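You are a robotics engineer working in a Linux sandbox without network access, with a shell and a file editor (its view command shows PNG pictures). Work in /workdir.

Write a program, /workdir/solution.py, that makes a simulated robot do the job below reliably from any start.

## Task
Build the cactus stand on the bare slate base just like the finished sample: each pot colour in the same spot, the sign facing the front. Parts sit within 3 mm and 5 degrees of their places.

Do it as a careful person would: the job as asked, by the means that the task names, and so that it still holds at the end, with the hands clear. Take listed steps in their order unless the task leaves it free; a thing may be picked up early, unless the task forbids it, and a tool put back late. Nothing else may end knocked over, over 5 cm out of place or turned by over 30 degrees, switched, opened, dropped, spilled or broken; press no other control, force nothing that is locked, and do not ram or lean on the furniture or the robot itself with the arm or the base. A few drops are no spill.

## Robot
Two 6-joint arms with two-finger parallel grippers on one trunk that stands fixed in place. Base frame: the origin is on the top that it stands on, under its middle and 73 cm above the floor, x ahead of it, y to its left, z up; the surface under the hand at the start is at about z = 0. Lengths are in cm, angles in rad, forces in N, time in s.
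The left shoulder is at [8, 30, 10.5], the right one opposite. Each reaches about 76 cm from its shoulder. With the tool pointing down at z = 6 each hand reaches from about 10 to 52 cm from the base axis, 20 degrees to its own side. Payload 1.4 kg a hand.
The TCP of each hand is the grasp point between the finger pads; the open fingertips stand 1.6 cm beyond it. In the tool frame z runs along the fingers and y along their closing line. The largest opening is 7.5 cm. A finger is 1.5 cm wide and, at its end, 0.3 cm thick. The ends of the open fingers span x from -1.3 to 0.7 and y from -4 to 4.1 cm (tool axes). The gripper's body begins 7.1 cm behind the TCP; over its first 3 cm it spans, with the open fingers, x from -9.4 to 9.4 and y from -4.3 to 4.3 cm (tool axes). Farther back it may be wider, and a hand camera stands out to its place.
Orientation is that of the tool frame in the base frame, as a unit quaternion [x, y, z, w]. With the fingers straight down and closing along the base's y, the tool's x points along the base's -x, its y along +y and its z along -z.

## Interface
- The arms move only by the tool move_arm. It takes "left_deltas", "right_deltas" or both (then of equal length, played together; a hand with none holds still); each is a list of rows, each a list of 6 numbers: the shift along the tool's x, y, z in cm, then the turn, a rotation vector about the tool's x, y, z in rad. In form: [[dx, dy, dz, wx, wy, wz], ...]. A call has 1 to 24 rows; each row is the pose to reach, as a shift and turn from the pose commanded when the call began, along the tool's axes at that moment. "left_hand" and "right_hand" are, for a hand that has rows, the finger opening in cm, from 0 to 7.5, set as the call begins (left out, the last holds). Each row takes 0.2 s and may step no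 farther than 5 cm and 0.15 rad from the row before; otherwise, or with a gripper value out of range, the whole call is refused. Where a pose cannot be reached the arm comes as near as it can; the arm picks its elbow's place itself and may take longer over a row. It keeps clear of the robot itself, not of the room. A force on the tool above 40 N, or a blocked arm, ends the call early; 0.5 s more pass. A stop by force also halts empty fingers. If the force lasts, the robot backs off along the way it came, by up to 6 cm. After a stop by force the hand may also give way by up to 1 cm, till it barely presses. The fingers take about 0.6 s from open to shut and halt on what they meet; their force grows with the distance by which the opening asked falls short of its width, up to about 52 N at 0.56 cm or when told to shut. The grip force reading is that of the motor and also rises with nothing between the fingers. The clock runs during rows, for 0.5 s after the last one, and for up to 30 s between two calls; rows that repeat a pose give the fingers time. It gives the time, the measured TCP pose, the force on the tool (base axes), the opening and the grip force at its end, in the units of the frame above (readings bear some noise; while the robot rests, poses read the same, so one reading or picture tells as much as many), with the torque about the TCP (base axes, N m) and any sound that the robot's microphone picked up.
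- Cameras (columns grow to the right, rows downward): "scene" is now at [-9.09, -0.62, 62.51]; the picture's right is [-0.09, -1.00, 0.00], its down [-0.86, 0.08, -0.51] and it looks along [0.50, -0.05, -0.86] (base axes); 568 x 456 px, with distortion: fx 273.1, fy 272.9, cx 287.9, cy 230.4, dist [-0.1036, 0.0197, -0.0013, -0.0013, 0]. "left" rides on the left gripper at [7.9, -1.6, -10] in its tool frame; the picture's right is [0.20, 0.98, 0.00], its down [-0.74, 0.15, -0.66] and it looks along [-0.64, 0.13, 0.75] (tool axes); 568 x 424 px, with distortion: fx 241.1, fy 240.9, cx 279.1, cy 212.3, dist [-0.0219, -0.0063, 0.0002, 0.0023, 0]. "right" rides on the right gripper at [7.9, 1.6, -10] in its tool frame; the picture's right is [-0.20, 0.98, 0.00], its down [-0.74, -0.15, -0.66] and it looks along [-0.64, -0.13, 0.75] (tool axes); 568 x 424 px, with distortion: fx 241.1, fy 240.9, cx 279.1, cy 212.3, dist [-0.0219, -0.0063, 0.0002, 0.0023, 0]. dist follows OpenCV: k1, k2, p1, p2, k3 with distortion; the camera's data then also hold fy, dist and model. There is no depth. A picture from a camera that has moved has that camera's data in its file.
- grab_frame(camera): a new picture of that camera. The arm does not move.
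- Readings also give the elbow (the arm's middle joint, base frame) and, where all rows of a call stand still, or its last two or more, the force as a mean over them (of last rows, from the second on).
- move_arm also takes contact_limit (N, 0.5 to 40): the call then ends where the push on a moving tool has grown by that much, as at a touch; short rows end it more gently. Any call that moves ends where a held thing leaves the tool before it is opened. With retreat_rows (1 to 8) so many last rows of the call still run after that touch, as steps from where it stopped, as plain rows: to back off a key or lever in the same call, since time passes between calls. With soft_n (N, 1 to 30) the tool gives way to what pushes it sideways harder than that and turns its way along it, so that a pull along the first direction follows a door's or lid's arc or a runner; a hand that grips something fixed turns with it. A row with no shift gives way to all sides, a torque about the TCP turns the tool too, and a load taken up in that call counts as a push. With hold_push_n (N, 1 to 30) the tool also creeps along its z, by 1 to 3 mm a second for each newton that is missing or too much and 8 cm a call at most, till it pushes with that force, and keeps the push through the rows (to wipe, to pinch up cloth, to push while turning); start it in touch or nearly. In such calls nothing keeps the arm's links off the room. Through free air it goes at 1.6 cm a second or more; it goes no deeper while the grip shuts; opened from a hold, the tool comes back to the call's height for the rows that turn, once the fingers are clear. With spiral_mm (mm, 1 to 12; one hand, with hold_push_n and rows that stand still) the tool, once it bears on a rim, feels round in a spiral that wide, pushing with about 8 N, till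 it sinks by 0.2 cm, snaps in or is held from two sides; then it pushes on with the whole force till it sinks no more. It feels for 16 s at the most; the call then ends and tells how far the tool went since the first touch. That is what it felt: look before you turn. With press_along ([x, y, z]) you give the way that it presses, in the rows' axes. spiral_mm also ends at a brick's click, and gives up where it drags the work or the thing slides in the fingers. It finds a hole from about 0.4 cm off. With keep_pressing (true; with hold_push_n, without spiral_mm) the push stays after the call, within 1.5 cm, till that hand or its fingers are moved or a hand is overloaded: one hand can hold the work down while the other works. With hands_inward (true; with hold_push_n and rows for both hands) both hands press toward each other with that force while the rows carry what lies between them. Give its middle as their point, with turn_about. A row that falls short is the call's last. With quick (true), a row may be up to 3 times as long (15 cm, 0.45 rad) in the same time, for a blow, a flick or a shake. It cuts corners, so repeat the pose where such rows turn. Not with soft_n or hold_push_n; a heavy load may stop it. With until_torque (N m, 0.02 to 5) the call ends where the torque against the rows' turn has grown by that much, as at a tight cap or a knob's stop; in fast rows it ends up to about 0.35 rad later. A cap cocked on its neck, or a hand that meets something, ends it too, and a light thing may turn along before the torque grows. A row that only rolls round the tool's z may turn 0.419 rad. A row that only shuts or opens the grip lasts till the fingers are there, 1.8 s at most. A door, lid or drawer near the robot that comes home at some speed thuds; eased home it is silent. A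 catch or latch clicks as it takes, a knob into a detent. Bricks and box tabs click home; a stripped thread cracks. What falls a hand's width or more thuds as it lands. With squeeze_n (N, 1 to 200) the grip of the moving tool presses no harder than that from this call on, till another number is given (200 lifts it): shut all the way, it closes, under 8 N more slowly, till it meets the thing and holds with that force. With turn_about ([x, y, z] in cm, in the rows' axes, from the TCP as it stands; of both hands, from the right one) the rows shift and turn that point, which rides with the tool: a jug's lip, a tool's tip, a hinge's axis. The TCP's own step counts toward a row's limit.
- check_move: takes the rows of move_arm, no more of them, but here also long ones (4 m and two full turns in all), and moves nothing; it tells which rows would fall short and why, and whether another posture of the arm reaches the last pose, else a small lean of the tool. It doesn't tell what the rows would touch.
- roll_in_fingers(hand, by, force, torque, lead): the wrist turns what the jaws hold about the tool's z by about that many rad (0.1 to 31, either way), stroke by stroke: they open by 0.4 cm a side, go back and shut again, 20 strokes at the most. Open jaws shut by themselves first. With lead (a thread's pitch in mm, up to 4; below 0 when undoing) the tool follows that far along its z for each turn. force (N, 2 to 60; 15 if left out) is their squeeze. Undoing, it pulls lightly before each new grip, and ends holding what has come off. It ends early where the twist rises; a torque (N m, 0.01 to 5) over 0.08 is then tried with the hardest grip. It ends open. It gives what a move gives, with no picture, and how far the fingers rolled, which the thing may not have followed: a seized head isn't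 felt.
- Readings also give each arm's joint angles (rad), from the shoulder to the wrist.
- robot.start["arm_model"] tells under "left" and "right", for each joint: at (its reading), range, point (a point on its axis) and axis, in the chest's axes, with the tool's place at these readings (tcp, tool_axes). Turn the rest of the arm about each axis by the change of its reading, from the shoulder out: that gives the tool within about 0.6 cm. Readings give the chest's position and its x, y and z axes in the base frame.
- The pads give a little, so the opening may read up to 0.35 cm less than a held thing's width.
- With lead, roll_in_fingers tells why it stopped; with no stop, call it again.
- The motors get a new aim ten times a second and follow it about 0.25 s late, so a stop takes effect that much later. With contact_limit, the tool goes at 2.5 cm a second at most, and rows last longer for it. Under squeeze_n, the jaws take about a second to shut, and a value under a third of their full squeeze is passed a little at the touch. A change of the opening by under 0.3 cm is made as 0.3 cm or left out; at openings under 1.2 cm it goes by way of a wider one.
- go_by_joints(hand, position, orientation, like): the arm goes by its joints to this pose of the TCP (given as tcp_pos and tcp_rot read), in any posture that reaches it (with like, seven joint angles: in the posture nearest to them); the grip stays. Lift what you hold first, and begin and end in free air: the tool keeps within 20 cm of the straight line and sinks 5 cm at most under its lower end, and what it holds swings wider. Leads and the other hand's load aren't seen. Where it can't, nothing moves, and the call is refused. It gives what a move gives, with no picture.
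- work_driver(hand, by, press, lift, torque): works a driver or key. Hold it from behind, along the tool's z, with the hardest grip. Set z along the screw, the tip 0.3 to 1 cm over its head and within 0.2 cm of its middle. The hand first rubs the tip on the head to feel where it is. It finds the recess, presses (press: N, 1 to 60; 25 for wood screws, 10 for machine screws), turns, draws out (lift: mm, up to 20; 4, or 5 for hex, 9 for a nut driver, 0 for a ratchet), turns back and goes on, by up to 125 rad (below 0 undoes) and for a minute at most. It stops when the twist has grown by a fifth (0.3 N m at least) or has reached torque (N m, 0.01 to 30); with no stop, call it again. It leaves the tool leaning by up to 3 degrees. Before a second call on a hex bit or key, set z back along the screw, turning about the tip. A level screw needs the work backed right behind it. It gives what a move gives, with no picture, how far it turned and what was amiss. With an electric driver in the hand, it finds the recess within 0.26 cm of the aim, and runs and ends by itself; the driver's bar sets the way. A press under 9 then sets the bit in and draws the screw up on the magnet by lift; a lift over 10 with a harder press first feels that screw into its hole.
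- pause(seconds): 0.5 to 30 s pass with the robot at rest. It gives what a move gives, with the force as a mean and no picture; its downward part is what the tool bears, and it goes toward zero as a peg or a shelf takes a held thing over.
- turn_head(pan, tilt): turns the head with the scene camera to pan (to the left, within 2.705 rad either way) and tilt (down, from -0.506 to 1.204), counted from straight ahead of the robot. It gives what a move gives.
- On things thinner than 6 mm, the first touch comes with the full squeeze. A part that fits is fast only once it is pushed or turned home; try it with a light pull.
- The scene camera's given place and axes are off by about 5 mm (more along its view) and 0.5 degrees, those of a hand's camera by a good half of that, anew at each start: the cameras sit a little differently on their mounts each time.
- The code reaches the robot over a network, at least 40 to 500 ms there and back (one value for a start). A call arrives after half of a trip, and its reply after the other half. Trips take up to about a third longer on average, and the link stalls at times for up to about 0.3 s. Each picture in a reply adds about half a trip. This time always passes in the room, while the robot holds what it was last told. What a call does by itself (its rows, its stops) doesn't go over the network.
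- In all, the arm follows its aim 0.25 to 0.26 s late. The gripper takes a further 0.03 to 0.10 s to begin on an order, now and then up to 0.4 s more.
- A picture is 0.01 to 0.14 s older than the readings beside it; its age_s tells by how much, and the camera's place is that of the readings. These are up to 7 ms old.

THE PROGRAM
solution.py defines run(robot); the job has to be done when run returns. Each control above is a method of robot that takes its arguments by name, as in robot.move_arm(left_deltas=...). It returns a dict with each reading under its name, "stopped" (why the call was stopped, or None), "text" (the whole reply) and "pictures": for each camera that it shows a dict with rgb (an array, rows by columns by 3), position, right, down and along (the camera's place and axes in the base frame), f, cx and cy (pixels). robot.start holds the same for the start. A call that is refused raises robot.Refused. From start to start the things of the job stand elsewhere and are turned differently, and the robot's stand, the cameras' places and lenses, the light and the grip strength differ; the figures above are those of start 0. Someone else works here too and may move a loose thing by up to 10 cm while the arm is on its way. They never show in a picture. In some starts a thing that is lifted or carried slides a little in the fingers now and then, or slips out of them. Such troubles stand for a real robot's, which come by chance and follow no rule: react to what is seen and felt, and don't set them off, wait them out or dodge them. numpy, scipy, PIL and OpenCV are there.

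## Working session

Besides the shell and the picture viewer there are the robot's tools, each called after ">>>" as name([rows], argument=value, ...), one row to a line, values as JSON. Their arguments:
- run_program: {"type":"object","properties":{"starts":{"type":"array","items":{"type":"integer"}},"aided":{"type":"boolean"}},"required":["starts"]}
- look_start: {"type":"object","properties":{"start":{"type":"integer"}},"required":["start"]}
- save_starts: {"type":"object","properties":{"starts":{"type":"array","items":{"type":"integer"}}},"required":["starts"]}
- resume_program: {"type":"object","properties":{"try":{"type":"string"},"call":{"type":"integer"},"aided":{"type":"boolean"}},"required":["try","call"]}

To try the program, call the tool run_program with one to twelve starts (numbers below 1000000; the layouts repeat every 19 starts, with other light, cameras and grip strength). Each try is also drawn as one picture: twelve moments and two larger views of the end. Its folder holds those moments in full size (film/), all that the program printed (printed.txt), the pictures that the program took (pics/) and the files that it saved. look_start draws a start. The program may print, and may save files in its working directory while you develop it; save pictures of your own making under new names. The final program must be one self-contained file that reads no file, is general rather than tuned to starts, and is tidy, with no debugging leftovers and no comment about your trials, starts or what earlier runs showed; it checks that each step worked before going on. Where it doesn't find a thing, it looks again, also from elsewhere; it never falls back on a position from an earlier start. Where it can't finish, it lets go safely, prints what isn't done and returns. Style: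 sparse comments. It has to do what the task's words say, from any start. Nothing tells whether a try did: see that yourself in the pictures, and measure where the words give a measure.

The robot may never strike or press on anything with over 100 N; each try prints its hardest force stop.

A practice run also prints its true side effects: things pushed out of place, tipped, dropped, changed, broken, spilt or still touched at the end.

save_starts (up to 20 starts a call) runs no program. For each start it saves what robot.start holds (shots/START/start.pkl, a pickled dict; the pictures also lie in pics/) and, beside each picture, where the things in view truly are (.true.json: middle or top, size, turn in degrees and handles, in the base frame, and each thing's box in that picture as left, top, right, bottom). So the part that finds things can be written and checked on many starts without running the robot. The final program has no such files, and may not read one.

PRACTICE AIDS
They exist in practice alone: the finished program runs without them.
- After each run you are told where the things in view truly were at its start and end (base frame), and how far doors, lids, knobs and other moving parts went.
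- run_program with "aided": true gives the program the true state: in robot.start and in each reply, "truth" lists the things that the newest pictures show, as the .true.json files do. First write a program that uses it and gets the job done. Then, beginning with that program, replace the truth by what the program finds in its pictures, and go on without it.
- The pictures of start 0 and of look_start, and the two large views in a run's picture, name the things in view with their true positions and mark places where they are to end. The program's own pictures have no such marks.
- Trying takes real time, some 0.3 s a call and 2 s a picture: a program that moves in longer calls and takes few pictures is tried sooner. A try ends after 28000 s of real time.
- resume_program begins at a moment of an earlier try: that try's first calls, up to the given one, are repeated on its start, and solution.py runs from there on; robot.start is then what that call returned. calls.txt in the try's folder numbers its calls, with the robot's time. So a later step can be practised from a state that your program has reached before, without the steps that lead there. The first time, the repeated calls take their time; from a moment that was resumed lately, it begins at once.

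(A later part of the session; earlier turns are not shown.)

>>> run_program(starts=[205,206,207,208,209,210,211,212,213,214,215,217])

```text
start 205: the program ran to its end; ended at 899 s after 678 calls; force stops 0; side effects: none; picture: runs/043_start205/film.png
truly, at the start (base frame, cm): bare slate base middle [31.7, -9.1, 0.8], turned -89.0 degrees; stepped side panel middle [44.8, 9.5, 7.2], turned -90.0 degrees; stepped side panel middle [44.8, 4.5, 7.2], turned -90.0 degrees; plant shelf board middle [21.9, 11.8, 0.4], turned 106.0 degrees; plant shelf board middle [12.6, -12.1, 0.4], turned 159.0 degrees; plant shelf board middle [31.5, 7.2, 0.4], turned -85.0 degrees; red-potted cactus middle [19.1, -23.7, 1.5], turned 19.0 degrees; pink-potted cactus middle [12.3, -19.7, 2.3], turned -104.0 degrees; yellow-potted cactus middle [28.4, -20.5, 1.7], turned -92.0 degrees; blue-potted cactus middle [27.3, -28.2, 1.5], turned -44.0 degrees; black-potted cactus middle [34.0, -20.6, 2.3], turned -73.0 degrees; white-potted cactus middle [41.1, -22.2, 2.0], turned -162.0 degrees; little shop sign middle [41.5, -7.5, 1.7], turned -90.0 degrees; white eaves frame middle [42.3, 25.5, 0.4], turned -90.0 degrees; gold finial middle [41.6, 35.5, 1.3], turned 90.0 degrees; finished sample stand middle [49.8, -35.4, 7.5], turned -97.0 degrees
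truly, at the end (base frame, cm): bare slate base middle [31.7, -9.1, 0.8], turned -89.0 degrees; stepped side panel middle [32.2, -3.3, 7.5], turned -89.0 degrees; stepped side panel middle [32.3, -14.9, 7.5], turned -89.0 degrees; plant shelf board middle [31.5, -9.1, 6.4], turned 91.0 degrees; plant shelf board middle [34.7, -9.1, 8.8], turned 91.0 degrees; plant shelf board middle [28.3, -9.2, 4.0], turned -89.0 degrees; red-potted cactus middle [31.5, -11.6, 7.8], turned 60.0 degrees; pink-potted cactus middle [34.7, -6.7, 11.0], turned 52.0 degrees; yellow-potted cactus middle [28.3, -11.6, 5.6], turned -116.0 degrees; blue-potted cactus middle [28.2, -6.8, 5.4], turned -31.0 degrees; black-potted cactus middle [34.7, -11.5, 11.0], turned -122.0 degrees; white-potted cactus middle [31.4, -6.8, 8.3], turned -173.0 degrees; little shop sign middle [37.1, -9.1, 13.6], turned -89.0 degrees; green cactus kit middle [24.3, -43.0, 0.9], turned -88.0 degrees; orange crate kit middle [32.3, -43.0, 0.9], turned -88.0 degrees; brick plinth middle [29.5, 42.0, 1.0], turned -90.0 degrees
truly, parts that move: brown mailer left lid wing turns from 90 (shut) to 0 (open) degrees: 0 at the start, 0 to 0 on the way, 0 at the end
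The stand is built.
wall 1713 cpu 201 {'go_by_joints': (2, 1), 'check_move': (165, 171), 'move_arm': (320, 674), 'turn_head': (3, 2), 'grab_frame': (188, 311)}

start 206: the program ran to its end; ended at 857 s after 686 calls; force stops 0; side effects: none; picture: runs/043_start206/film.png
truly, at the start (base frame, cm): bare slate base middle [29.0, -16.0, 0.8], turned -99.0 degrees; stepped side panel middle [44.8, 4.5, 7.2], turned -90.0 degrees; stepped side panel middle [44.8, -0.5, 7.2], turned -90.0 degrees; plant shelf board middle [12.5, 2.6, 0.4], turned -66.0 degrees; plant shelf board middle [23.2, 4.3, 0.4], turned -98.0 degrees; plant shelf board middle [36.1, 4.4, 0.4], turned -90.0 degrees; red-potted cactus middle [13.4, -16.8, 1.5], turned -145.0 degrees; yellow-potted cactus middle [17.3, -23.2, 1.7], turned -51.0 degrees; blue-potted cactus middle [27.5, -33.9, 1.5], turned -74.0 degrees; black-potted cactus middle [33.3, -29.1, 2.3], turned -49.0 degrees; white-potted cactus middle [33.4, -33.6, 2.0], turned 132.0 degrees; little shop sign middle [41.5, -12.5, 1.7], turned -90.0 degrees; gold finial middle [41.6, 30.5, 1.3], turned 90.0 degrees; seedling trough middle [41.3, 37.3, 1.1], turned -90.0 degrees; little potting table middle [47.3, 37.3, 2.5], turned -90.0 degrees; white eaves frame middle [42.3, 20.5, 0.4], turned -90.0 degrees
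truly, at the end (base frame, cm): bare slate base middle [29.0, -16.0, 0.8], turned -99.0 degrees; stepped side panel middle [30.5, -10.3, 7.5], turned -99.0 degrees; stepped side panel middle [28.7, -21.8, 7.5], turned -99.0 degrees; plant shelf board middle [32.0, -16.5, 8.8], turned -99.0 degrees; plant shelf board middle [28.9, -16.0, 6.4], turned -99.0 degrees; plant shelf board middle [25.7, -15.4, 4.0], turned -99.0 degrees; red-potted cactus middle [28.4, -18.3, 7.8], turned -176.0 degrees; pink-potted cactus middle [32.3, -14.1, 11.0], turned -49.0 degrees; yellow-potted cactus middle [25.3, -17.9, 5.6], turned -176.0 degrees; blue-potted cactus middle [26.0, -13.1, 5.4], turned -54.0 degrees; black-potted cactus middle [31.6, -18.8, 11.0], turned -62.0 degrees; white-potted cactus middle [29.3, -13.6, 8.3], turned 130.0 degrees; little shop sign middle [34.3, -16.8, 13.6], turned -99.0 degrees; green cactus kit middle [24.3, -48.0, 0.9], turned -88.0 degrees; orange crate kit middle [32.3, -48.0, 0.9], turned -88.0 degrees; brick plinth middle [29.5, 37.0, 1.0], turned -90.0 degrees
truly, parts that move: brown mailer left back ear turns from 90 (shut) to 0 (open) degrees: 0 at the start, 0 to 0 on the way, 0 at the end; brown mailer left lid wing turns from 90 (shut) to 0 (open) degrees: 0 at the start, 0 to 0 on the way, 0 at the end; brown mailer left inner wall turns from 90 (shut) to 0 (open) degrees: 0 at the start, 0 to 0 on the way, 0 at the end
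The stand is built.
wall 1664 cpu 196 {'go_by_joints': (2, 1), 'check_move': (164, 170), 'move_arm': (320, 654), 'turn_head': (3, 2), 'grab_frame': (197, 322)}

start 207: the program ran to its end; ended at 1309 s after 906 calls; force stops 0; side effects: none; picture: runs/043_start207/film.png
truly, at the start (base frame, cm): bare slate base middle [27.8, -20.9, 0.8], turned -94.0 degrees; stepped side panel middle [44.8, -0.5, 7.2], turned -90.0 degrees; stepped side panel middle [44.8, -5.5, 7.2], turned -90.0 degrees; plant shelf board middle [9.9, 0.0, 0.4], turned 109.0 degrees; plant shelf board middle [26.8, 0.5, 0.4], turned -114.0 degrees; plant shelf board middle [34.4, -1.9, 0.4], turned -87.0 degrees; red-potted cactus middle [15.7, -25.6, 1.5], turned -109.0 degrees; yellow-potted cactus middle [26.9, -33.9, 1.7], turned -88.0 degrees; blue-potted cactus middle [33.2, -38.6, 1.5], turned 2.0 degrees; black-potted cactus middle [33.7, -32.9, 2.3], turned -49.0 degrees; white-potted cactus middle [30.3, -43.3, 2.0], turned -33.0 degrees; little shop sign middle [41.5, -17.5, 1.7], turned -90.0 degrees; seedling trough middle [41.3, 32.3, 1.1], turned -90.0 degrees; little potting table middle [47.3, 32.3, 2.5], turned -90.0 degrees; gold finial middle [41.6, 25.5, 1.3], turned 90.0 degrees; finished sample stand middle [46.8, -34.1, 7.5], turned -82.0 degrees
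truly, at the end (base frame, cm): bare slate base middle [27.8, -20.9, 0.8], turned -94.0 degrees; stepped side panel middle [28.7, -15.2, 7.5], turned -94.0 degrees; stepped side panel middle [28.0, -26.7, 7.5], turned -94.0 degrees; plant shelf board middle [24.4, -20.7, 4.0], turned 86.0 degrees; plant shelf board middle [30.8, -21.1, 8.8], turned -94.0 degrees; plant shelf board middle [27.6, -20.9, 6.4], turned -94.0 degrees; red-potted cactus middle [27.4, -23.3, 7.8], turned -67.0 degrees; pink-potted cactus middle [30.9, -18.7, 11.0], turned 158.0 degrees; yellow-potted cactus middle [24.2, -23.2, 5.6], turned -62.0 degrees; blue-potted cactus middle [24.5, -18.4, 5.4], turned 13.0 degrees; black-potted cactus middle [30.6, -23.5, 11.0], turned -67.0 degrees; white-potted cactus middle [27.7, -18.5, 8.3], turned -12.0 degrees; little shop sign middle [33.1, -21.3, 13.6], turned -94.0 degrees; green cactus kit middle [24.3, -53.0, 0.9], turned -88.0 degrees; orange crate kit middle [32.3, -53.0, 0.9], turned -88.0 degrees; teal-tubbed agave middle [41.3, 40.5, 2.3], turned -90.0 degrees
truly, parts that move: brown mailer left inner wall turns from 90 (shut) to 0 (open) degrees: 0 at the start, 0 to 0 on the way, 0 at the end; brown mailer left back ear turns from 90 (shut) to 0 (open) degrees: 0 at the start, 0 to 0 on the way, 0 at the end; brown mailer left lid wing turns from 90 (shut) to 0 (open) degrees: 0 at the start, 0 to 0 on the way, 0 at the end
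top board: the board 2 isn't where it was
The stand is built.
wall 2678 cpu 411 {'go_by_joints': (2, 1), 'check_move': (209, 287), 'move_arm': (429, 1000), 'turn_head': (8, 10), 'grab_frame': (258, 479)}

start 208: the program ran to its end; ended at 789 s after 663 calls; force stops 0; side effects: none; picture: runs/043_start208/film.png
truly, at the start (base frame, cm): bare slate base middle [30.3, -8.9, 0.8], turned -88.0 degrees; stepped side panel middle [44.8, 9.5, 7.2], turned -90.0 degrees; stepped side panel middle [44.8, 4.5, 7.2], turned -90.0 degrees; plant shelf board middle [20.3, 12.1, 0.4], turned 40.0 degrees; plant shelf board middle [12.5, -2.0, 0.4], turned -123.0 degrees; plant shelf board middle [32.5, 8.1, 0.4], turned -98.0 degrees; red-potted cactus middle [22.9, -27.6, 1.5], turned -56.0 degrees; pink-potted cactus middle [13.8, -19.9, 2.3], turned -94.0 degrees; yellow-potted cactus middle [23.3, -23.0, 1.7], turned -146.0 degrees; blue-potted cactus middle [22.8, -31.9, 1.5], turned -94.0 degrees; black-potted cactus middle [20.4, -16.9, 2.3], turned 47.0 degrees; white-potted cactus middle [33.5, -29.7, 2.0], turned -49.0 degrees; little shop sign middle [41.5, -7.5, 1.7], turned -90.0 degrees; white eaves frame middle [42.3, 25.5, 0.4], turned -90.0 degrees; finished sample stand middle [46.1, -25.6, 7.5], turned -83.0 degrees; gold finial middle [41.6, 35.5, 1.3], turned 90.0 degrees
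truly, at the end (base frame, cm): bare slate base middle [30.3, -8.9, 0.8], turned -88.0 degrees; stepped side panel middle [30.7, -3.1, 7.5], turned -88.0 degrees; stepped side panel middle [31.1, -14.6, 7.5], turned -88.0 degrees; plant shelf board middle [30.2, -8.9, 6.4], turned 93.0 degrees; plant shelf board middle [33.4, -8.8, 8.8], turned -88.0 degrees; plant shelf board middle [27.0, -9.0, 4.0], turned -88.0 degrees; red-potted cactus middle [30.2, -11.3, 7.8], turned -32.0 degrees; pink-potted cactus middle [33.2, -6.4, 11.0], turned -77.0 degrees; yellow-potted cactus middle [27.0, -11.4, 5.6], turned -138.0 degrees; blue-potted cactus middle [26.8, -6.7, 5.4], turned -55.0 degrees; black-potted cactus middle [33.4, -11.2, 11.0], turned 24.0 degrees; white-potted cactus middle [30.0, -6.5, 8.3], turned -48.0 degrees; little shop sign middle [35.7, -8.7, 13.6], turned -88.0 degrees; brick plinth middle [29.5, 42.0, 1.0], turned -90.0 degrees; green cactus kit middle [24.3, -43.0, 0.9], turned -88.0 degrees; orange crate kit middle [32.3, -43.0, 0.9], turned -88.0 degrees
truly, parts that move: brown mailer left lid wing turns from 90 (shut) to 0 (open) degrees: 0 at the start, 0 to 0 on the way, 0 at the end
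The stand is built.
wall 1618 cpu 201 {'go_by_joints': (2, 1), 'check_move': (161, 153), 'move_arm': (309, 621), 'turn_head': (3, 2), 'grab_frame': (188, 291)}

start 209: the program ran to its end; ended at 1455 s after 914 calls; force stops 0; side effects: none; picture: runs/043_start209/film.png
truly, at the start (base frame, cm): bare slate base middle [25.5, -10.6, 0.8], turned -88.0 degrees; stepped side panel middle [44.8, 9.5, 7.2], turned -90.0 degrees; stepped side panel middle [44.8, 4.5, 7.2], turned -90.0 degrees; plant shelf board middle [8.3, -7.2, 0.4], turned 98.0 degrees; plant shelf board middle [26.4, 5.5, 0.4], turned -59.0 degrees; plant shelf board middle [34.9, 7.5, 0.4], turned -84.0 degrees; red-potted cactus middle [19.4, -23.7, 1.5], turned -116.0 degrees; pink-potted cactus middle [15.0, -17.7, 2.3], turned -87.0 degrees; yellow-potted cactus middle [28.0, -26.0, 1.7], turned -133.0 degrees; blue-potted cactus middle [30.2, -30.9, 1.5], turned -61.0 degrees; black-potted cactus middle [37.3, -18.5, 2.3], turned -165.0 degrees; white-potted cactus middle [35.6, -27.3, 2.0], turned -75.0 degrees; little shop sign middle [41.5, -7.5, 1.7], turned -90.0 degrees; white eaves frame middle [42.3, 25.5, 0.4], turned -90.0 degrees; gold finial middle [41.6, 35.5, 1.3], turned 90.0 degrees; glazed roof middle [27.3, 26.0, 3.2], turned -90.0 degrees
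truly, at the end (base frame, cm): bare slate base middle [25.5, -10.6, 0.8], turned -88.0 degrees; stepped side panel middle [25.8, -4.8, 7.5], turned -88.0 degrees; stepped side panel middle [26.3, -16.4, 7.5], turned -88.0 degrees; plant shelf board middle [28.5, -10.5, 8.8], turned -88.0 degrees; plant shelf board middle [25.3, -10.6, 6.4], turned -88.0 degrees; plant shelf board middle [22.1, -10.8, 4.0], turned -88.0 degrees; red-potted cactus middle [25.3, -13.1, 7.8], turned -80.0 degrees; pink-potted cactus middle [28.3, -8.1, 11.0], turned -110.0 degrees; yellow-potted cactus middle [22.1, -13.2, 5.6], turned -121.0 degrees; blue-potted cactus middle [22.0, -8.4, 5.4], turned -58.0 degrees; black-potted cactus middle [28.5, -12.9, 11.0], turned 154.0 degrees; white-potted cactus middle [25.1, -8.3, 8.3], turned -78.0 degrees; little shop sign middle [30.8, -10.4, 13.6], turned -88.0 degrees; green cactus kit middle [24.3, -43.0, 0.9], turned -88.0 degrees; brick plinth middle [29.5, 42.0, 1.0], turned -90.0 degrees; orange crate kit middle [32.3, -43.0, 0.9], turned -88.0 degrees
truly, parts that move: brown mailer left lid wing turns from 90 (shut) to 0 (open) degrees: 0 at the start, 0 to 0 on the way, 0 at the end
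top board: the left arm stopped: it fell short
top board: the left arm stopped: it fell short
top board: no way to bring a board
top board: the left arm stopped: it fell short
The stand is built.
wall 2851 cpu 520 {'go_by_joints': (5, 5), 'check_move': (250, 415), 'move_arm': (421, 976), 'turn_head': (7, 5), 'grab_frame': (231, 356)}

start 210: the program ran to its end; ended at 963 s after 722 calls; force stops 0; side effects: none; picture: runs/043_start210/film.png
truly, at the start (base frame, cm): bare slate base middle [27.7, -10.4, 0.8], turned -101.0 degrees; stepped side panel middle [44.8, 9.5, 7.2], turned -90.0 degrees; stepped side panel middle [44.8, 4.5, 7.2], turned -90.0 degrees; plant shelf board middle [12.4, 6.2, 0.4], turned 10.0 degrees; plant shelf board middle [24.4, 11.6, 0.4], turned -76.0 degrees; plant shelf board middle [31.7, 10.4, 0.4], turned -97.0 degrees; red-potted cactus middle [20.8, -22.6, 1.5], turned 57.0 degrees; pink-potted cactus middle [16.3, -24.0, 2.3], turned -92.0 degrees; yellow-potted cactus middle [32.7, -24.0, 1.7], turned -102.0 degrees; blue-potted cactus middle [20.7, -31.4, 1.5], turned -52.0 degrees; black-potted cactus middle [41.2, -21.0, 2.3], turned -38.0 degrees; white-potted cactus middle [40.2, -31.6, 2.0], turned 68.0 degrees; little shop sign middle [41.5, -7.5, 1.7], turned -90.0 degrees; white eaves frame middle [42.3, 25.5, 0.4], turned -90.0 degrees; gold finial middle [41.6, 35.5, 1.3], turned 90.0 degrees; glazed roof middle [27.3, 26.0, 3.2], turned -90.0 degrees
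truly, at the end (base frame, cm): bare slate base middle [27.7, -10.4, 0.8], turned -101.0 degrees; stepped side panel middle [29.3, -4.8, 7.5], turned -101.0 degrees; stepped side panel middle [27.2, -16.2, 7.5], turned -101.0 degrees; plant shelf board middle [30.7, -11.0, 8.8], turned -101.0 degrees; plant shelf board middle [27.5, -10.4, 6.4], turned -101.0 degrees; plant shelf board middle [24.4, -9.8, 4.0], turned -101.0 degrees; red-potted cactus middle [27.0, -12.8, 7.8], turned -9.0 degrees; pink-potted cactus middle [31.2, -8.6, 11.0], turned 21.0 degrees; yellow-potted cactus middle [23.9, -12.2, 5.6], turned -126.0 degrees; blue-potted cactus middle [24.8, -7.5, 5.4], turned -119.0 degrees; black-potted cactus middle [30.2, -13.3, 11.0], turned -64.0 degrees; white-potted cactus middle [27.9, -8.0, 8.3], turned 61.0 degrees; little shop sign middle [33.0, -11.4, 13.6], turned -101.0 degrees; green cactus kit middle [24.3, -43.0, 0.9], turned -88.0 degrees; orange crate kit middle [32.3, -43.0, 0.9], turned -88.0 degrees; brick plinth middle [29.5, 42.0, 1.0], turned -90.0 degrees
truly, parts that move: brown mailer left lid wing turns from 90 (shut) to 0 (open) degrees: 0 at the start, 0 to 0 on the way, 0 at the end; brown mailer left inner wall turns from 90 (shut) to 0 (open) degrees: 0 at the start, 0 to 0 on the way, 0 at the end
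top left pot: the left arm stopped: it fell short
middle right pot: the pot 9 isn't where it was
The stand is built.
wall 1856 cpu 223 {'go_by_joints': (3, 2), 'check_move': (177, 185), 'move_arm': (335, 737), 'turn_head': (5, 5), 'grab_frame': (202, 355)}

start 211: the program ran to its end; ended at 981 s after 835 calls; force stops 0; side effects: none; picture: runs/043_start211/film.png
truly, at the start (base frame, cm): bare slate base middle [31.4, -9.5, 0.8], turned -96.0 degrees; stepped side panel middle [44.8, 9.5, 7.2], turned -90.0 degrees; stepped side panel middle [44.8, 4.5, 7.2], turned -90.0 degrees; plant shelf board middle [13.7, -12.2, 0.4], turned 118.0 degrees; plant shelf board middle [19.2, 8.7, 0.4], turned 24.0 degrees; plant shelf board middle [35.2, 8.5, 0.4], turned 81.0 degrees; red-potted cactus middle [23.0, -21.3, 1.5], turned 26.0 degrees; pink-potted cactus middle [15.7, -27.6, 2.3], turned -71.0 degrees; yellow-potted cactus middle [26.9, -25.3, 1.7], turned -81.0 degrees; blue-potted cactus middle [27.0, -30.3, 1.5], turned -64.0 degrees; black-potted cactus middle [39.5, -23.8, 2.3], turned 99.0 degrees; white-potted cactus middle [45.7, -24.3, 2.0], turned 165.0 degrees; little shop sign middle [41.5, -7.5, 1.7], turned -90.0 degrees; white eaves frame middle [42.3, 25.5, 0.4], turned -90.0 degrees; gold finial middle [41.6, 35.5, 1.3], turned 90.0 degrees; glazed roof middle [27.3, 26.0, 3.2], turned -90.0 degrees
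truly, at the end (base frame, cm): bare slate base middle [31.4, -9.5, 0.8], turned -96.0 degrees; stepped side panel middle [32.7, -3.8, 7.5], turned -96.0 degrees; stepped side panel middle [31.3, -15.3, 7.5], turned -96.0 degrees; plant shelf board middle [34.4, -9.8, 8.8], turned 83.0 degrees; plant shelf board middle [31.2, -9.5, 6.4], turned 83.0 degrees; plant shelf board middle [28.1, -9.1, 4.0], turned 83.0 degrees; red-potted cactus middle [30.9, -11.9, 7.8], turned 24.0 degrees; pink-potted cactus middle [34.7, -7.5, 11.0], turned -47.0 degrees; yellow-potted cactus middle [27.7, -11.5, 5.6], turned -80.0 degrees; blue-potted cactus middle [28.3, -6.8, 5.4], turned -52.0 degrees; black-potted cactus middle [34.1, -12.2, 11.0], turned 83.0 degrees; white-potted cactus middle [31.5, -7.1, 8.3], turned 150.0 degrees; little shop sign middle [36.8, -10.1, 13.6], turned -97.0 degrees; green cactus kit middle [24.3, -43.0, 0.9], turned -88.0 degrees; brick plinth middle [29.5, 42.0, 1.0], turned -90.0 degrees; orange crate kit middle [32.3, -43.0, 0.9], turned -88.0 degrees
truly, parts that move: brown mailer left lid wing turns from 90 (shut) to 0 (open) degrees: 0 at the start, 0 to 0 on the way, 0 at the end; brown mailer left inner wall turns from 90 (shut) to 0 (open) degrees: 0 at the start, 0 to 0 on the way, 0 at the end
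middle left pot: the pot 10 isn't where it was
The stand is built.
wall 2099 cpu 293 {'go_by_joints': (2, 1), 'check_move': (186, 208), 'move_arm': (415, 827), 'turn_head': (4, 3), 'grab_frame': (228, 347)}

start 212: the program ran to its end; ended at 933 s after 683 calls; force stops 0; side effects: none; picture: runs/043_start212/film.png
truly, at the start (base frame, cm): bare slate base middle [29.0, -9.6, 0.8], turned -100.0 degrees; stepped side panel middle [44.8, 9.5, 7.2], turned -90.0 degrees; stepped side panel middle [44.8, 4.5, 7.2], turned -90.0 degrees; plant shelf board middle [8.9, 9.6, 0.4], turned -85.0 degrees; plant shelf board middle [14.0, -14.9, 0.4], turned 121.0 degrees; plant shelf board middle [29.5, 4.9, 0.4], turned 25.0 degrees; red-potted cactus middle [24.4, -22.3, 1.5], turned -85.0 degrees; pink-potted cactus middle [15.7, -25.9, 2.3], turned -175.0 degrees; yellow-potted cactus middle [32.5, -21.3, 1.7], turned -99.0 degrees; blue-potted cactus middle [25.7, -32.1, 1.5], turned -42.0 degrees; black-potted cactus middle [37.5, -23.9, 2.3], turned -40.0 degrees; white-potted cactus middle [23.4, -27.8, 2.0], turned -159.0 degrees; little shop sign middle [41.5, -7.5, 1.7], turned -90.0 degrees; white eaves frame middle [42.3, 25.5, 0.4], turned -90.0 degrees; gold finial middle [41.6, 35.5, 1.3], turned 90.0 degrees; glazed roof middle [27.3, 26.0, 3.2], turned -90.0 degrees
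truly, at the end (base frame, cm): bare slate base middle [29.1, -9.6, 0.8], turned -100.0 degrees; stepped side panel middle [30.7, -4.0, 7.5], turned -100.0 degrees; stepped side panel middle [28.6, -15.4, 7.5], turned -100.0 degrees; plant shelf board middle [32.1, -10.1, 8.8], turned -100.0 degrees; plant shelf board middle [25.8, -9.0, 4.0], turned 80.0 degrees; plant shelf board middle [28.9, -9.5, 6.4], turned 80.0 degrees; red-potted cactus middle [28.5, -11.9, 7.8], turned -87.0 degrees; pink-potted cactus middle [32.5, -7.7, 11.0], turned 178.0 degrees; yellow-potted cactus middle [25.3, -11.4, 5.6], turned -168.0 degrees; blue-potted cactus middle [26.2, -6.6, 5.4], turned -18.0 degrees; black-potted cactus middle [31.6, -12.5, 11.0], turned -62.0 degrees; white-potted cactus middle [29.4, -7.2, 8.3], turned -136.0 degrees; little shop sign middle [34.4, -10.6, 13.6], turned -100.0 degrees; green cactus kit middle [24.3, -43.0, 0.9], turned -88.0 degrees; brick plinth middle [29.5, 42.0, 1.0], turned -90.0 degrees; orange crate kit middle [32.3, -43.0, 0.9], turned -88.0 degrees
truly, parts that move: brown mailer left lid wing turns from 90 (shut) to 0 (open) degrees: 0 at the start, 0 to 0 on the way, 0 at the end
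The stand is built.
wall 1830 cpu 227 {'go_by_joints': (2, 1), 'check_move': (159, 180), 'move_arm': (323, 717), 'turn_head': (3, 2), 'grab_frame': (196, 351)}

start 213: the program ran to its end; ended at 865 s after 680 calls; force stops 0; side effects: none; picture: runs/043_start213/film.png
truly, at the start (base frame, cm): bare slate base middle [28.7, -5.8, 0.8], turned -101.0 degrees; stepped side panel middle [44.8, 14.5, 7.2], turned -90.0 degrees; stepped side panel middle [44.8, 9.5, 7.2], turned -90.0 degrees; plant shelf board middle [15.7, -2.6, 0.4], turned 83.0 degrees; plant shelf board middle [28.4, 16.8, 0.4], turned -101.0 degrees; plant shelf board middle [35.5, 12.1, 0.4], turned -94.0 degrees; red-potted cactus middle [33.7, -19.3, 1.5], turned -86.0 degrees; pink-potted cactus middle [18.4, -21.1, 2.3], turned 81.0 degrees; yellow-potted cactus middle [17.8, -15.5, 1.7], turned -66.0 degrees; blue-potted cactus middle [27.4, -26.9, 1.5], turned -85.0 degrees; black-potted cactus middle [39.4, -13.9, 2.3], turned -38.0 degrees; white-potted cactus middle [46.8, -15.1, 2.0], turned -51.0 degrees; little shop sign middle [41.5, -2.5, 1.7], turned -90.0 degrees; white eaves frame middle [42.3, 30.5, 0.4], turned -90.0 degrees; finished sample stand middle [47.4, -30.9, 7.5], turned -95.0 degrees; gold finial middle [41.6, 40.5, 1.3], turned 90.0 degrees
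truly, at the end (base frame, cm): bare slate base middle [28.7, -5.8, 0.8], turned -101.0 degrees; stepped side panel middle [30.4, -0.2, 7.5], turned -101.0 degrees; stepped side panel middle [28.3, -11.6, 7.5], turned -101.0 degrees; plant shelf board middle [31.8, -6.4, 8.8], turned 80.0 degrees; plant shelf board middle [25.5, -5.2, 4.0], turned -101.0 degrees; plant shelf board middle [28.6, -5.8, 6.4], turned -101.0 degrees; red-potted cactus middle [28.2, -8.2, 7.8], turned -117.0 degrees; pink-potted cactus middle [32.2, -4.0, 11.0], turned 76.0 degrees; yellow-potted cactus middle [25.0, -7.6, 5.6], turned -97.0 degrees; blue-potted cactus middle [25.8, -2.8, 5.4], turned -84.0 degrees; black-potted cactus middle [31.4, -8.7, 11.0], turned -104.0 degrees; white-potted cactus middle [29.0, -3.5, 8.3], turned -82.0 degrees; little shop sign middle [34.1, -6.8, 13.6], turned -101.0 degrees; brick plinth middle [29.5, 47.0, 1.0], turned -90.0 degrees; brown mailer left lid wing middle [28.3, -55.5, 0.2], turned to 0.0 degrees (shut 90.0, open 0.0); brown mailer left back ear middle [19.5, -54.5, 0.2], turned to 0.0 degrees (shut 90.0, open 0.0)
truly, parts that move: brown mailer left lid wing turns from 90 (shut) to 0 (open) degrees: 0 at the start, 0 to 0 on the way, 0 at the end; brown mailer left back ear turns from 90 (shut) to 0 (open) degrees: 0 at the start, 0 to 0 on the way, 0 at the end; brown mailer left inner wall turns from 90 (shut) to 0 (open) degrees: 0 at the start, 0 to 0 on the way, 0 at the end
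The stand is built.
wall 1703 cpu 200 {'go_by_joints': (2, 1), 'check_move': (163, 168), 'move_arm': (320, 671), 'turn_head': (3, 2), 'grab_frame': (192, 306)}

start 214: the program ran to its end; ended at 998 s after 719 calls; force stops 0; side effects: none; picture: runs/043_start214/film.png
truly, at the start (base frame, cm): bare slate base middle [29.6, -11.2, 0.8], turned -90.0 degrees; stepped side panel middle [44.8, 9.5, 7.2], turned -90.0 degrees; stepped side panel middle [44.8, 4.5, 7.2], turned -90.0 degrees; plant shelf board middle [9.1, -7.2, 0.4], turned -81.0 degrees; plant shelf board middle [24.2, 5.8, 0.4], turned -73.0 degrees; plant shelf board middle [33.9, 5.7, 0.4], turned -104.0 degrees; red-potted cactus middle [18.2, -17.7, 1.5], turned -25.0 degrees; pink-potted cactus middle [13.0, -20.6, 2.3], turned -91.0 degrees; yellow-potted cactus middle [30.5, -22.2, 1.7], turned -7.0 degrees; blue-potted cactus middle [22.7, -30.4, 1.5], turned -25.0 degrees; black-potted cactus middle [36.2, -22.0, 2.3], turned -61.0 degrees; white-potted cactus middle [35.3, -28.1, 2.0], turned -46.0 degrees; little shop sign middle [41.5, -7.5, 1.7], turned -90.0 degrees; white eaves frame middle [42.3, 25.5, 0.4], turned -90.0 degrees; gold finial middle [41.6, 35.5, 1.3], turned 90.0 degrees; finished sample stand middle [48.0, -27.3, 7.5], turned -106.0 degrees
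truly, at the end (base frame, cm): bare slate base middle [29.6, -11.2, 0.8], turned -90.0 degrees; stepped side panel middle [30.2, -5.4, 7.5], turned -90.0 degrees; stepped side panel middle [30.2, -17.0, 7.5], turned -90.0 degrees; plant shelf board middle [26.2, -11.2, 4.0], turned -90.0 degrees; plant shelf board middle [32.6, -11.2, 8.8], turned -90.0 degrees; plant shelf board middle [29.4, -11.2, 6.4], turned -90.0 degrees; red-potted cactus middle [29.4, -13.6, 7.8], turned -39.0 degrees; pink-potted cactus middle [32.6, -8.8, 11.0], turned -127.0 degrees; yellow-potted cactus middle [26.2, -13.7, 5.6], turned -55.0 degrees; blue-potted cactus middle [26.2, -8.8, 5.4], turned 17.0 degrees; black-potted cactus middle [32.6, -13.6, 11.0], turned -145.0 degrees; white-potted cactus middle [29.4, -8.8, 8.3], turned -50.0 degrees; little shop sign middle [35.0, -11.1, 13.6], turned -90.0 degrees; green cactus kit middle [24.3, -43.0, 0.9], turned -88.0 degrees; orange crate kit middle [32.3, -43.0, 0.9], turned -88.0 degrees; brick plinth middle [29.5, 42.0, 1.0], turned -90.0 degrees
truly, parts that move: brown mailer left lid wing turns from 90 (shut) to 0 (open) degrees: 0 at the start, 0 to 0 on the way, 0 at the end
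top left pot: the left arm stopped: it fell short
The stand is built.
wall 1941 cpu 242 {'go_by_joints': (3, 2), 'check_move': (168, 189), 'move_arm': (341, 763), 'turn_head': (4, 3), 'grab_frame': (203, 362)}

start 215: the program ran to its end; ended at 1022 s after 751 calls; force stops 0; side effects: none; picture: runs/043_start215/film.png
truly, at the start (base frame, cm): bare slate base middle [31.0, -8.4, 0.8], turned -99.0 degrees; stepped side panel middle [44.8, 9.5, 7.2], turned -90.0 degrees; stepped side panel middle [44.8, 4.5, 7.2], turned -90.0 degrees; plant shelf board middle [10.2, 7.8, 0.4], turned -8.0 degrees; plant shelf board middle [13.6, -8.8, 0.4], turned 74.0 degrees; plant shelf board middle [44.0, 14.5, 0.4], turned -175.0 degrees; red-potted cactus middle [24.6, -23.5, 1.5], turned -107.0 degrees; pink-potted cactus middle [20.6, -14.9, 2.3], turned -171.0 degrees; yellow-potted cactus middle [29.7, -25.5, 1.7], turned -73.0 degrees; blue-potted cactus middle [17.0, -20.4, 1.5], turned -39.0 degrees; black-potted cactus middle [34.9, -23.7, 2.3], turned -44.0 degrees; white-potted cactus middle [28.3, -33.4, 2.0], turned -27.0 degrees; little shop sign middle [41.5, -7.5, 1.7], turned -90.0 degrees; white eaves frame middle [42.3, 25.5, 0.4], turned -90.0 degrees; finished sample stand middle [45.7, -34.4, 7.5], turned -102.0 degrees; gold finial middle [41.6, 35.5, 1.3], turned 90.0 degrees
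truly, at the end (base frame, cm): bare slate base middle [31.1, -8.4, 0.8], turned -99.0 degrees; stepped side panel middle [32.6, -2.8, 7.5], turned -99.0 degrees; stepped side panel middle [30.7, -14.2, 7.5], turned -99.0 degrees; plant shelf board middle [31.0, -8.4, 6.4], turned 81.0 degrees; plant shelf board middle [34.1, -8.9, 8.8], turned 81.0 degrees; plant shelf board middle [27.8, -7.9, 4.0], turned 80.0 degrees; red-potted cactus middle [30.5, -10.8, 7.8], turned -114.0 degrees; pink-potted cactus middle [34.5, -6.5, 11.0], turned 156.0 degrees; yellow-potted cactus middle [27.4, -10.3, 5.6], turned -92.0 degrees; blue-potted cactus middle [28.2, -5.4, 5.4], turned 27.0 degrees; black-potted cactus middle [33.7, -11.3, 11.0], turned -64.0 degrees; white-potted cactus middle [31.3, -6.0, 8.3], turned -16.0 degrees; little shop sign middle [36.4, -9.3, 13.6], turned -99.0 degrees; green cactus kit middle [24.3, -43.0, 0.9], turned -88.0 degrees; brick plinth middle [29.5, 42.0, 1.0], turned -90.0 degrees; orange crate kit middle [32.3, -43.0, 0.9], turned -88.0 degrees
truly, parts that move: brown mailer left lid wing turns from 90 (shut) to 0 (open) degrees: 0 at the start, 0 to 0 on the way, 0 at the end
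The stand is built.
wall 1887 cpu 206 {'go_by_joints': (2, 1), 'check_move': (170, 183), 'move_arm': (377, 802), 'turn_head': (3, 2), 'grab_frame': (199, 353)}

start 217: the program ran to its end; ended at 970 s after 742 calls; force stops 0; side effects: none; picture: runs/043_start217/film.png
truly, at the start (base frame, cm): bare slate base middle [30.1, -5.9, 0.8], turned -93.0 degrees; stepped side panel middle [44.8, 14.5, 7.2], turned -90.0 degrees; stepped side panel middle [44.8, 9.5, 7.2], turned -90.0 degrees; plant shelf board middle [13.3, 14.0, 0.4], turned 178.0 degrees; plant shelf board middle [17.3, -5.7, 0.4], turned -101.0 degrees; plant shelf board middle [29.6, 10.9, 0.4], turned -146.0 degrees; red-potted cactus middle [23.0, -16.8, 1.5], turned -68.0 degrees; pink-potted cactus middle [11.8, -20.2, 2.3], turned -81.0 degrees; yellow-potted cactus middle [28.4, -17.6, 1.7], turned -58.0 degrees; blue-potted cactus middle [22.7, -21.3, 1.5], turned -73.0 degrees; black-potted cactus middle [37.1, -19.2, 2.3], turned -74.0 degrees; white-potted cactus middle [35.5, -25.6, 2.0], turned -55.0 degrees; little shop sign middle [41.5, -2.5, 1.7], turned -90.0 degrees; white eaves frame middle [42.3, 30.5, 0.4], turned -90.0 degrees; gold finial middle [41.6, 40.5, 1.3], turned 90.0 degrees; glazed roof middle [27.3, 31.0, 3.2], turned -90.0 degrees
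truly, at the end (base frame, cm): bare slate base middle [27.5, -7.4, 0.8], turned -93.0 degrees; stepped side panel middle [28.5, -1.6, 7.5], turned -93.0 degrees; stepped side panel middle [27.8, -13.2, 7.5], turned -93.0 degrees; plant shelf board middle [24.2, -7.2, 4.0], turned 87.0 degrees; plant shelf board middle [30.5, -7.6, 8.8], turned -93.0 degrees; plant shelf board middle [27.4, -7.4, 6.4], turned 87.0 degrees; red-potted cactus middle [27.2, -9.8, 7.8], turned -138.0 degrees; pink-potted cactus middle [30.6, -5.2, 11.0], turned -102.0 degrees; yellow-potted cactus middle [24.0, -9.7, 5.6], turned -122.0 degrees; blue-potted cactus middle [24.3, -4.9, 5.4], turned -74.0 degrees; black-potted cactus middle [30.4, -10.0, 11.0], turned -97.0 degrees; white-potted cactus middle [27.5, -5.0, 8.3], turned -66.0 degrees; little shop sign middle [32.9, -7.7, 13.6], turned -93.0 degrees; brick plinth middle [29.5, 47.0, 1.0], turned -90.0 degrees; brown mailer left lid wing middle [28.3, -55.5, 0.2], turned to 0.0 degrees (shut 90.0, open 0.0); brown mailer left back ear middle [19.5, -54.5, 0.2], turned to 0.0 degrees (shut 90.0, open 0.0)
truly, parts that move: brown mailer left lid wing turns from 90 (shut) to 0 (open) degrees: 0 at the start, 0 to 0 on the way, 0 at the end; brown mailer left back ear turns from 90 (shut) to 0 (open) degrees: 0 at the start, 0 to 0 on the way, 0 at the end
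Trying again: the left hand's camera doesn't find the base where it was
The stand is built.
wall 2125 cpu 314 {'go_by_joints': (2, 1), 'check_move': (180, 222), 'move_arm': (349, 795), 'turn_head': (5, 5), 'grab_frame': (206, 345)}
```

```bash
cd /workdir && diff -r src src_043 && echo same; wc -l src/*.py; ls runs | tail -15
```

```text
same
    93 src/a_geom.py
   245 src/b_shapes.py
   310 src/c_vision.py
   123 src/c_visionz.py
   250 src/d_arm.py
   123 src/e_room.py
    56 src/f_calib.py
    21 src/g_note.py
   124 src/h_bench.py
   220 src/i_survey.py
   145 src/j_place.py
   505 src/k_job.py
  2215 total
042_start202
042_start203
042_start204
043_start205
043_start206
043_start207
043_start208
043_start209
043_start210
043_start211
043_start212
043_start213
043_start214
043_start215
043_start217
```

```bash
cd /workdir && for s in 209 210 214; do echo == $s; grep -n -E "STOP|SHORT|stopped|no way" runs/043_start$s/log.txt | head -20; cat runs/043_start$s/printed.txt | head -30; done
```

```text
== 209
112:106 SHORT r text=right hand would fall short: row 3, 4, 5 (row 3: the arm would meet the robot's body; short by 0.6 cm and 0.0 rad; no clear posture reaches the last pose from here; it does with the tool turned by [-0 first=[1.44,-0.56,2.64,0.45,1.41,-0.19] last=[1.44,-0.5,2.68,0.36,1.41,-0.19]
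117:111 SHORT r text=right hand would fall short: row 2, 3, 4 (row 2: the arm would meet the robot's body; short by 0.4 cm and 0.017 rad; no clear posture reaches the last pose from here; it does with the tool turned by [ first=[1.45,-0.54,2.64,0.45,1.41,-0.2] last=[1.46,-0.5,2.68,0.36,1.41,-0.2]
182:176 STOP l text=None["left hand out of reach, approached as far as the arm can: row 1 (row 1: the arm would meet the robot's body; short by 0.5 cm and 0.017 rad)"] lag=[0.,-0.,0.02,-0.02,0.02,0.]
183:177 TROUBLE the left arm stopped: it fell short 
190:184 STOP l text=None["left hand out of reach, approached as far as the arm can: row 1 (row 1: the arm would meet the robot's body; short by 0.8 cm and 0.035 rad)"] lag=[0.,0.03,0.01,-0.01,0.01,0.01]
191:185 TROUBLE the left arm stopped: it fell short 
198:192 SHORT l text=left hand would fall short: row 2, 3, 4 (row 2: the arm would meet the robot's body; short by 0.3 cm and 0.0 rad; no clear posture reaches the last pose from here; it does with the tool turned by [-0. first=[1.54,0.9,0.95,1.41,1.61,0.03] last=[1.53,0.91,0.98,1.37,1.61,0.02]
203:197 SHORT r text=right hand would fall short: row 2, 3 (row 2: the arm would meet the robot's body; short by 0.8 cm and 0.0 rad; no clear posture reaches the last pose from here; it does with the tool turned by [-0.19 first=[1.44,-0.52,2.65,0.42,1.42,-0.2] last=[1.45,-0.5,2.68,0.36,1.43,-0.19]
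208:202 SHORT r text=right hand would fall short: row 3, 4 (row 3: the arm would meet the robot's body; short by 0.7 cm and 0.017 rad; no clear posture reaches the last pose from here; it does with the tool turned by [-0. first=[1.45,-0.53,2.63,0.46,1.42,-0.19] last=[1.46,-0.5,2.68,0.37,1.42,-0.2]
213:207 SHORT l text=left hand would fall short: row 2, 3, 4 (row 2: the arm would meet the robot's body; short by 0.4 cm and 0.017 rad; no clear posture reaches the last pose from here; it does with the tool turned by [- first=[1.53,0.9,0.96,1.4,1.6,0.03] last=[1.53,0.91,0.99,1.37,1.6,0.02]
218:212 SHORT l text=left hand would fall short: row 3, 4, 5 (row 3: the arm would meet the robot's body; short by 0.6 cm and 0.0 rad; no clear posture reaches the last pose from here; it does with the tool turned by [-0. first=[1.54,0.87,0.96,1.3,1.61,0.02] last=[1.54,0.88,1.01,1.24,1.61,0.02]
223:217 SHORT r text=right hand would fall short: row 3, 4 (row 3: the arm would meet the robot's body; short by 0.9 cm and 0.017 rad; no clear posture reaches the last pose from here; it does with the tool turned by [-0. first=[1.45,-0.53,2.64,0.45,1.42,-0.19] last=[1.45,-0.5,2.68,0.36,1.42,-0.2]
225:219 TROUBLE no way to bring a board 
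232:226 STOP l text=None["left hand out of reach, approached as far as the arm can: row 1 (row 1: the arm would meet the robot's body; short by 0.8 cm and 0.017 rad)"] lag=[-0.,0.03,0.,0.,-0.,-0.]
233:227 TROUBLE the left arm stopped: it fell short 
top board: the left arm stopped: it fell short
top board: the left arm stopped: it fell short
top board: no way to bring a board
top board: the left arm stopped: it fell short
The stand is built.
wall 2851 cpu 520 {'go_by_joints': (5, 5), 'check_move': (250, 415), 'move_arm': (421, 976), 'turn_head': (7, 5), 'grab_frame': (231, 356)}
== 210
195:189 STOP l text=None["left hand out of reach, approached as far as the arm can: row 4 (row 4: the arm can't take that pose from this posture; short by 3.2 cm and 0.105 rad)"] lag=[0.01,0.12,0.2,-0.09,0.01,0.]
196:190 TROUBLE the left arm stopped: it fell short 
top left pot: the left arm stopped: it fell short
middle right pot: the pot 9 isn't where it was
The stand is built.
wall 1856 cpu 223 {'go_by_joints': (3, 2), 'check_move': (177, 185), 'move_arm': (335, 737), 'turn_head': (5, 5), 'grab_frame': (202, 355)}
== 214
202:196 STOP l text=None["left hand out of reach, approached as far as the arm can: row 1 (row 1: the arm would meet the robot's body; short by 0.5 cm and 0.017 rad)"] lag=[0.,0.03,-0.,-0.01,-0.01,-0.01]
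203:197 TROUBLE the left arm stopped: it fell short 
top left pot: the left arm stopped: it fell short
The stand is built.
wall 1941 cpu 242 {'go_by_joints': (3, 2), 'check_move': (168, 189), 'move_arm': (341, 763), 'turn_head': (4, 3), 'grab_frame': (203, 362)}
```

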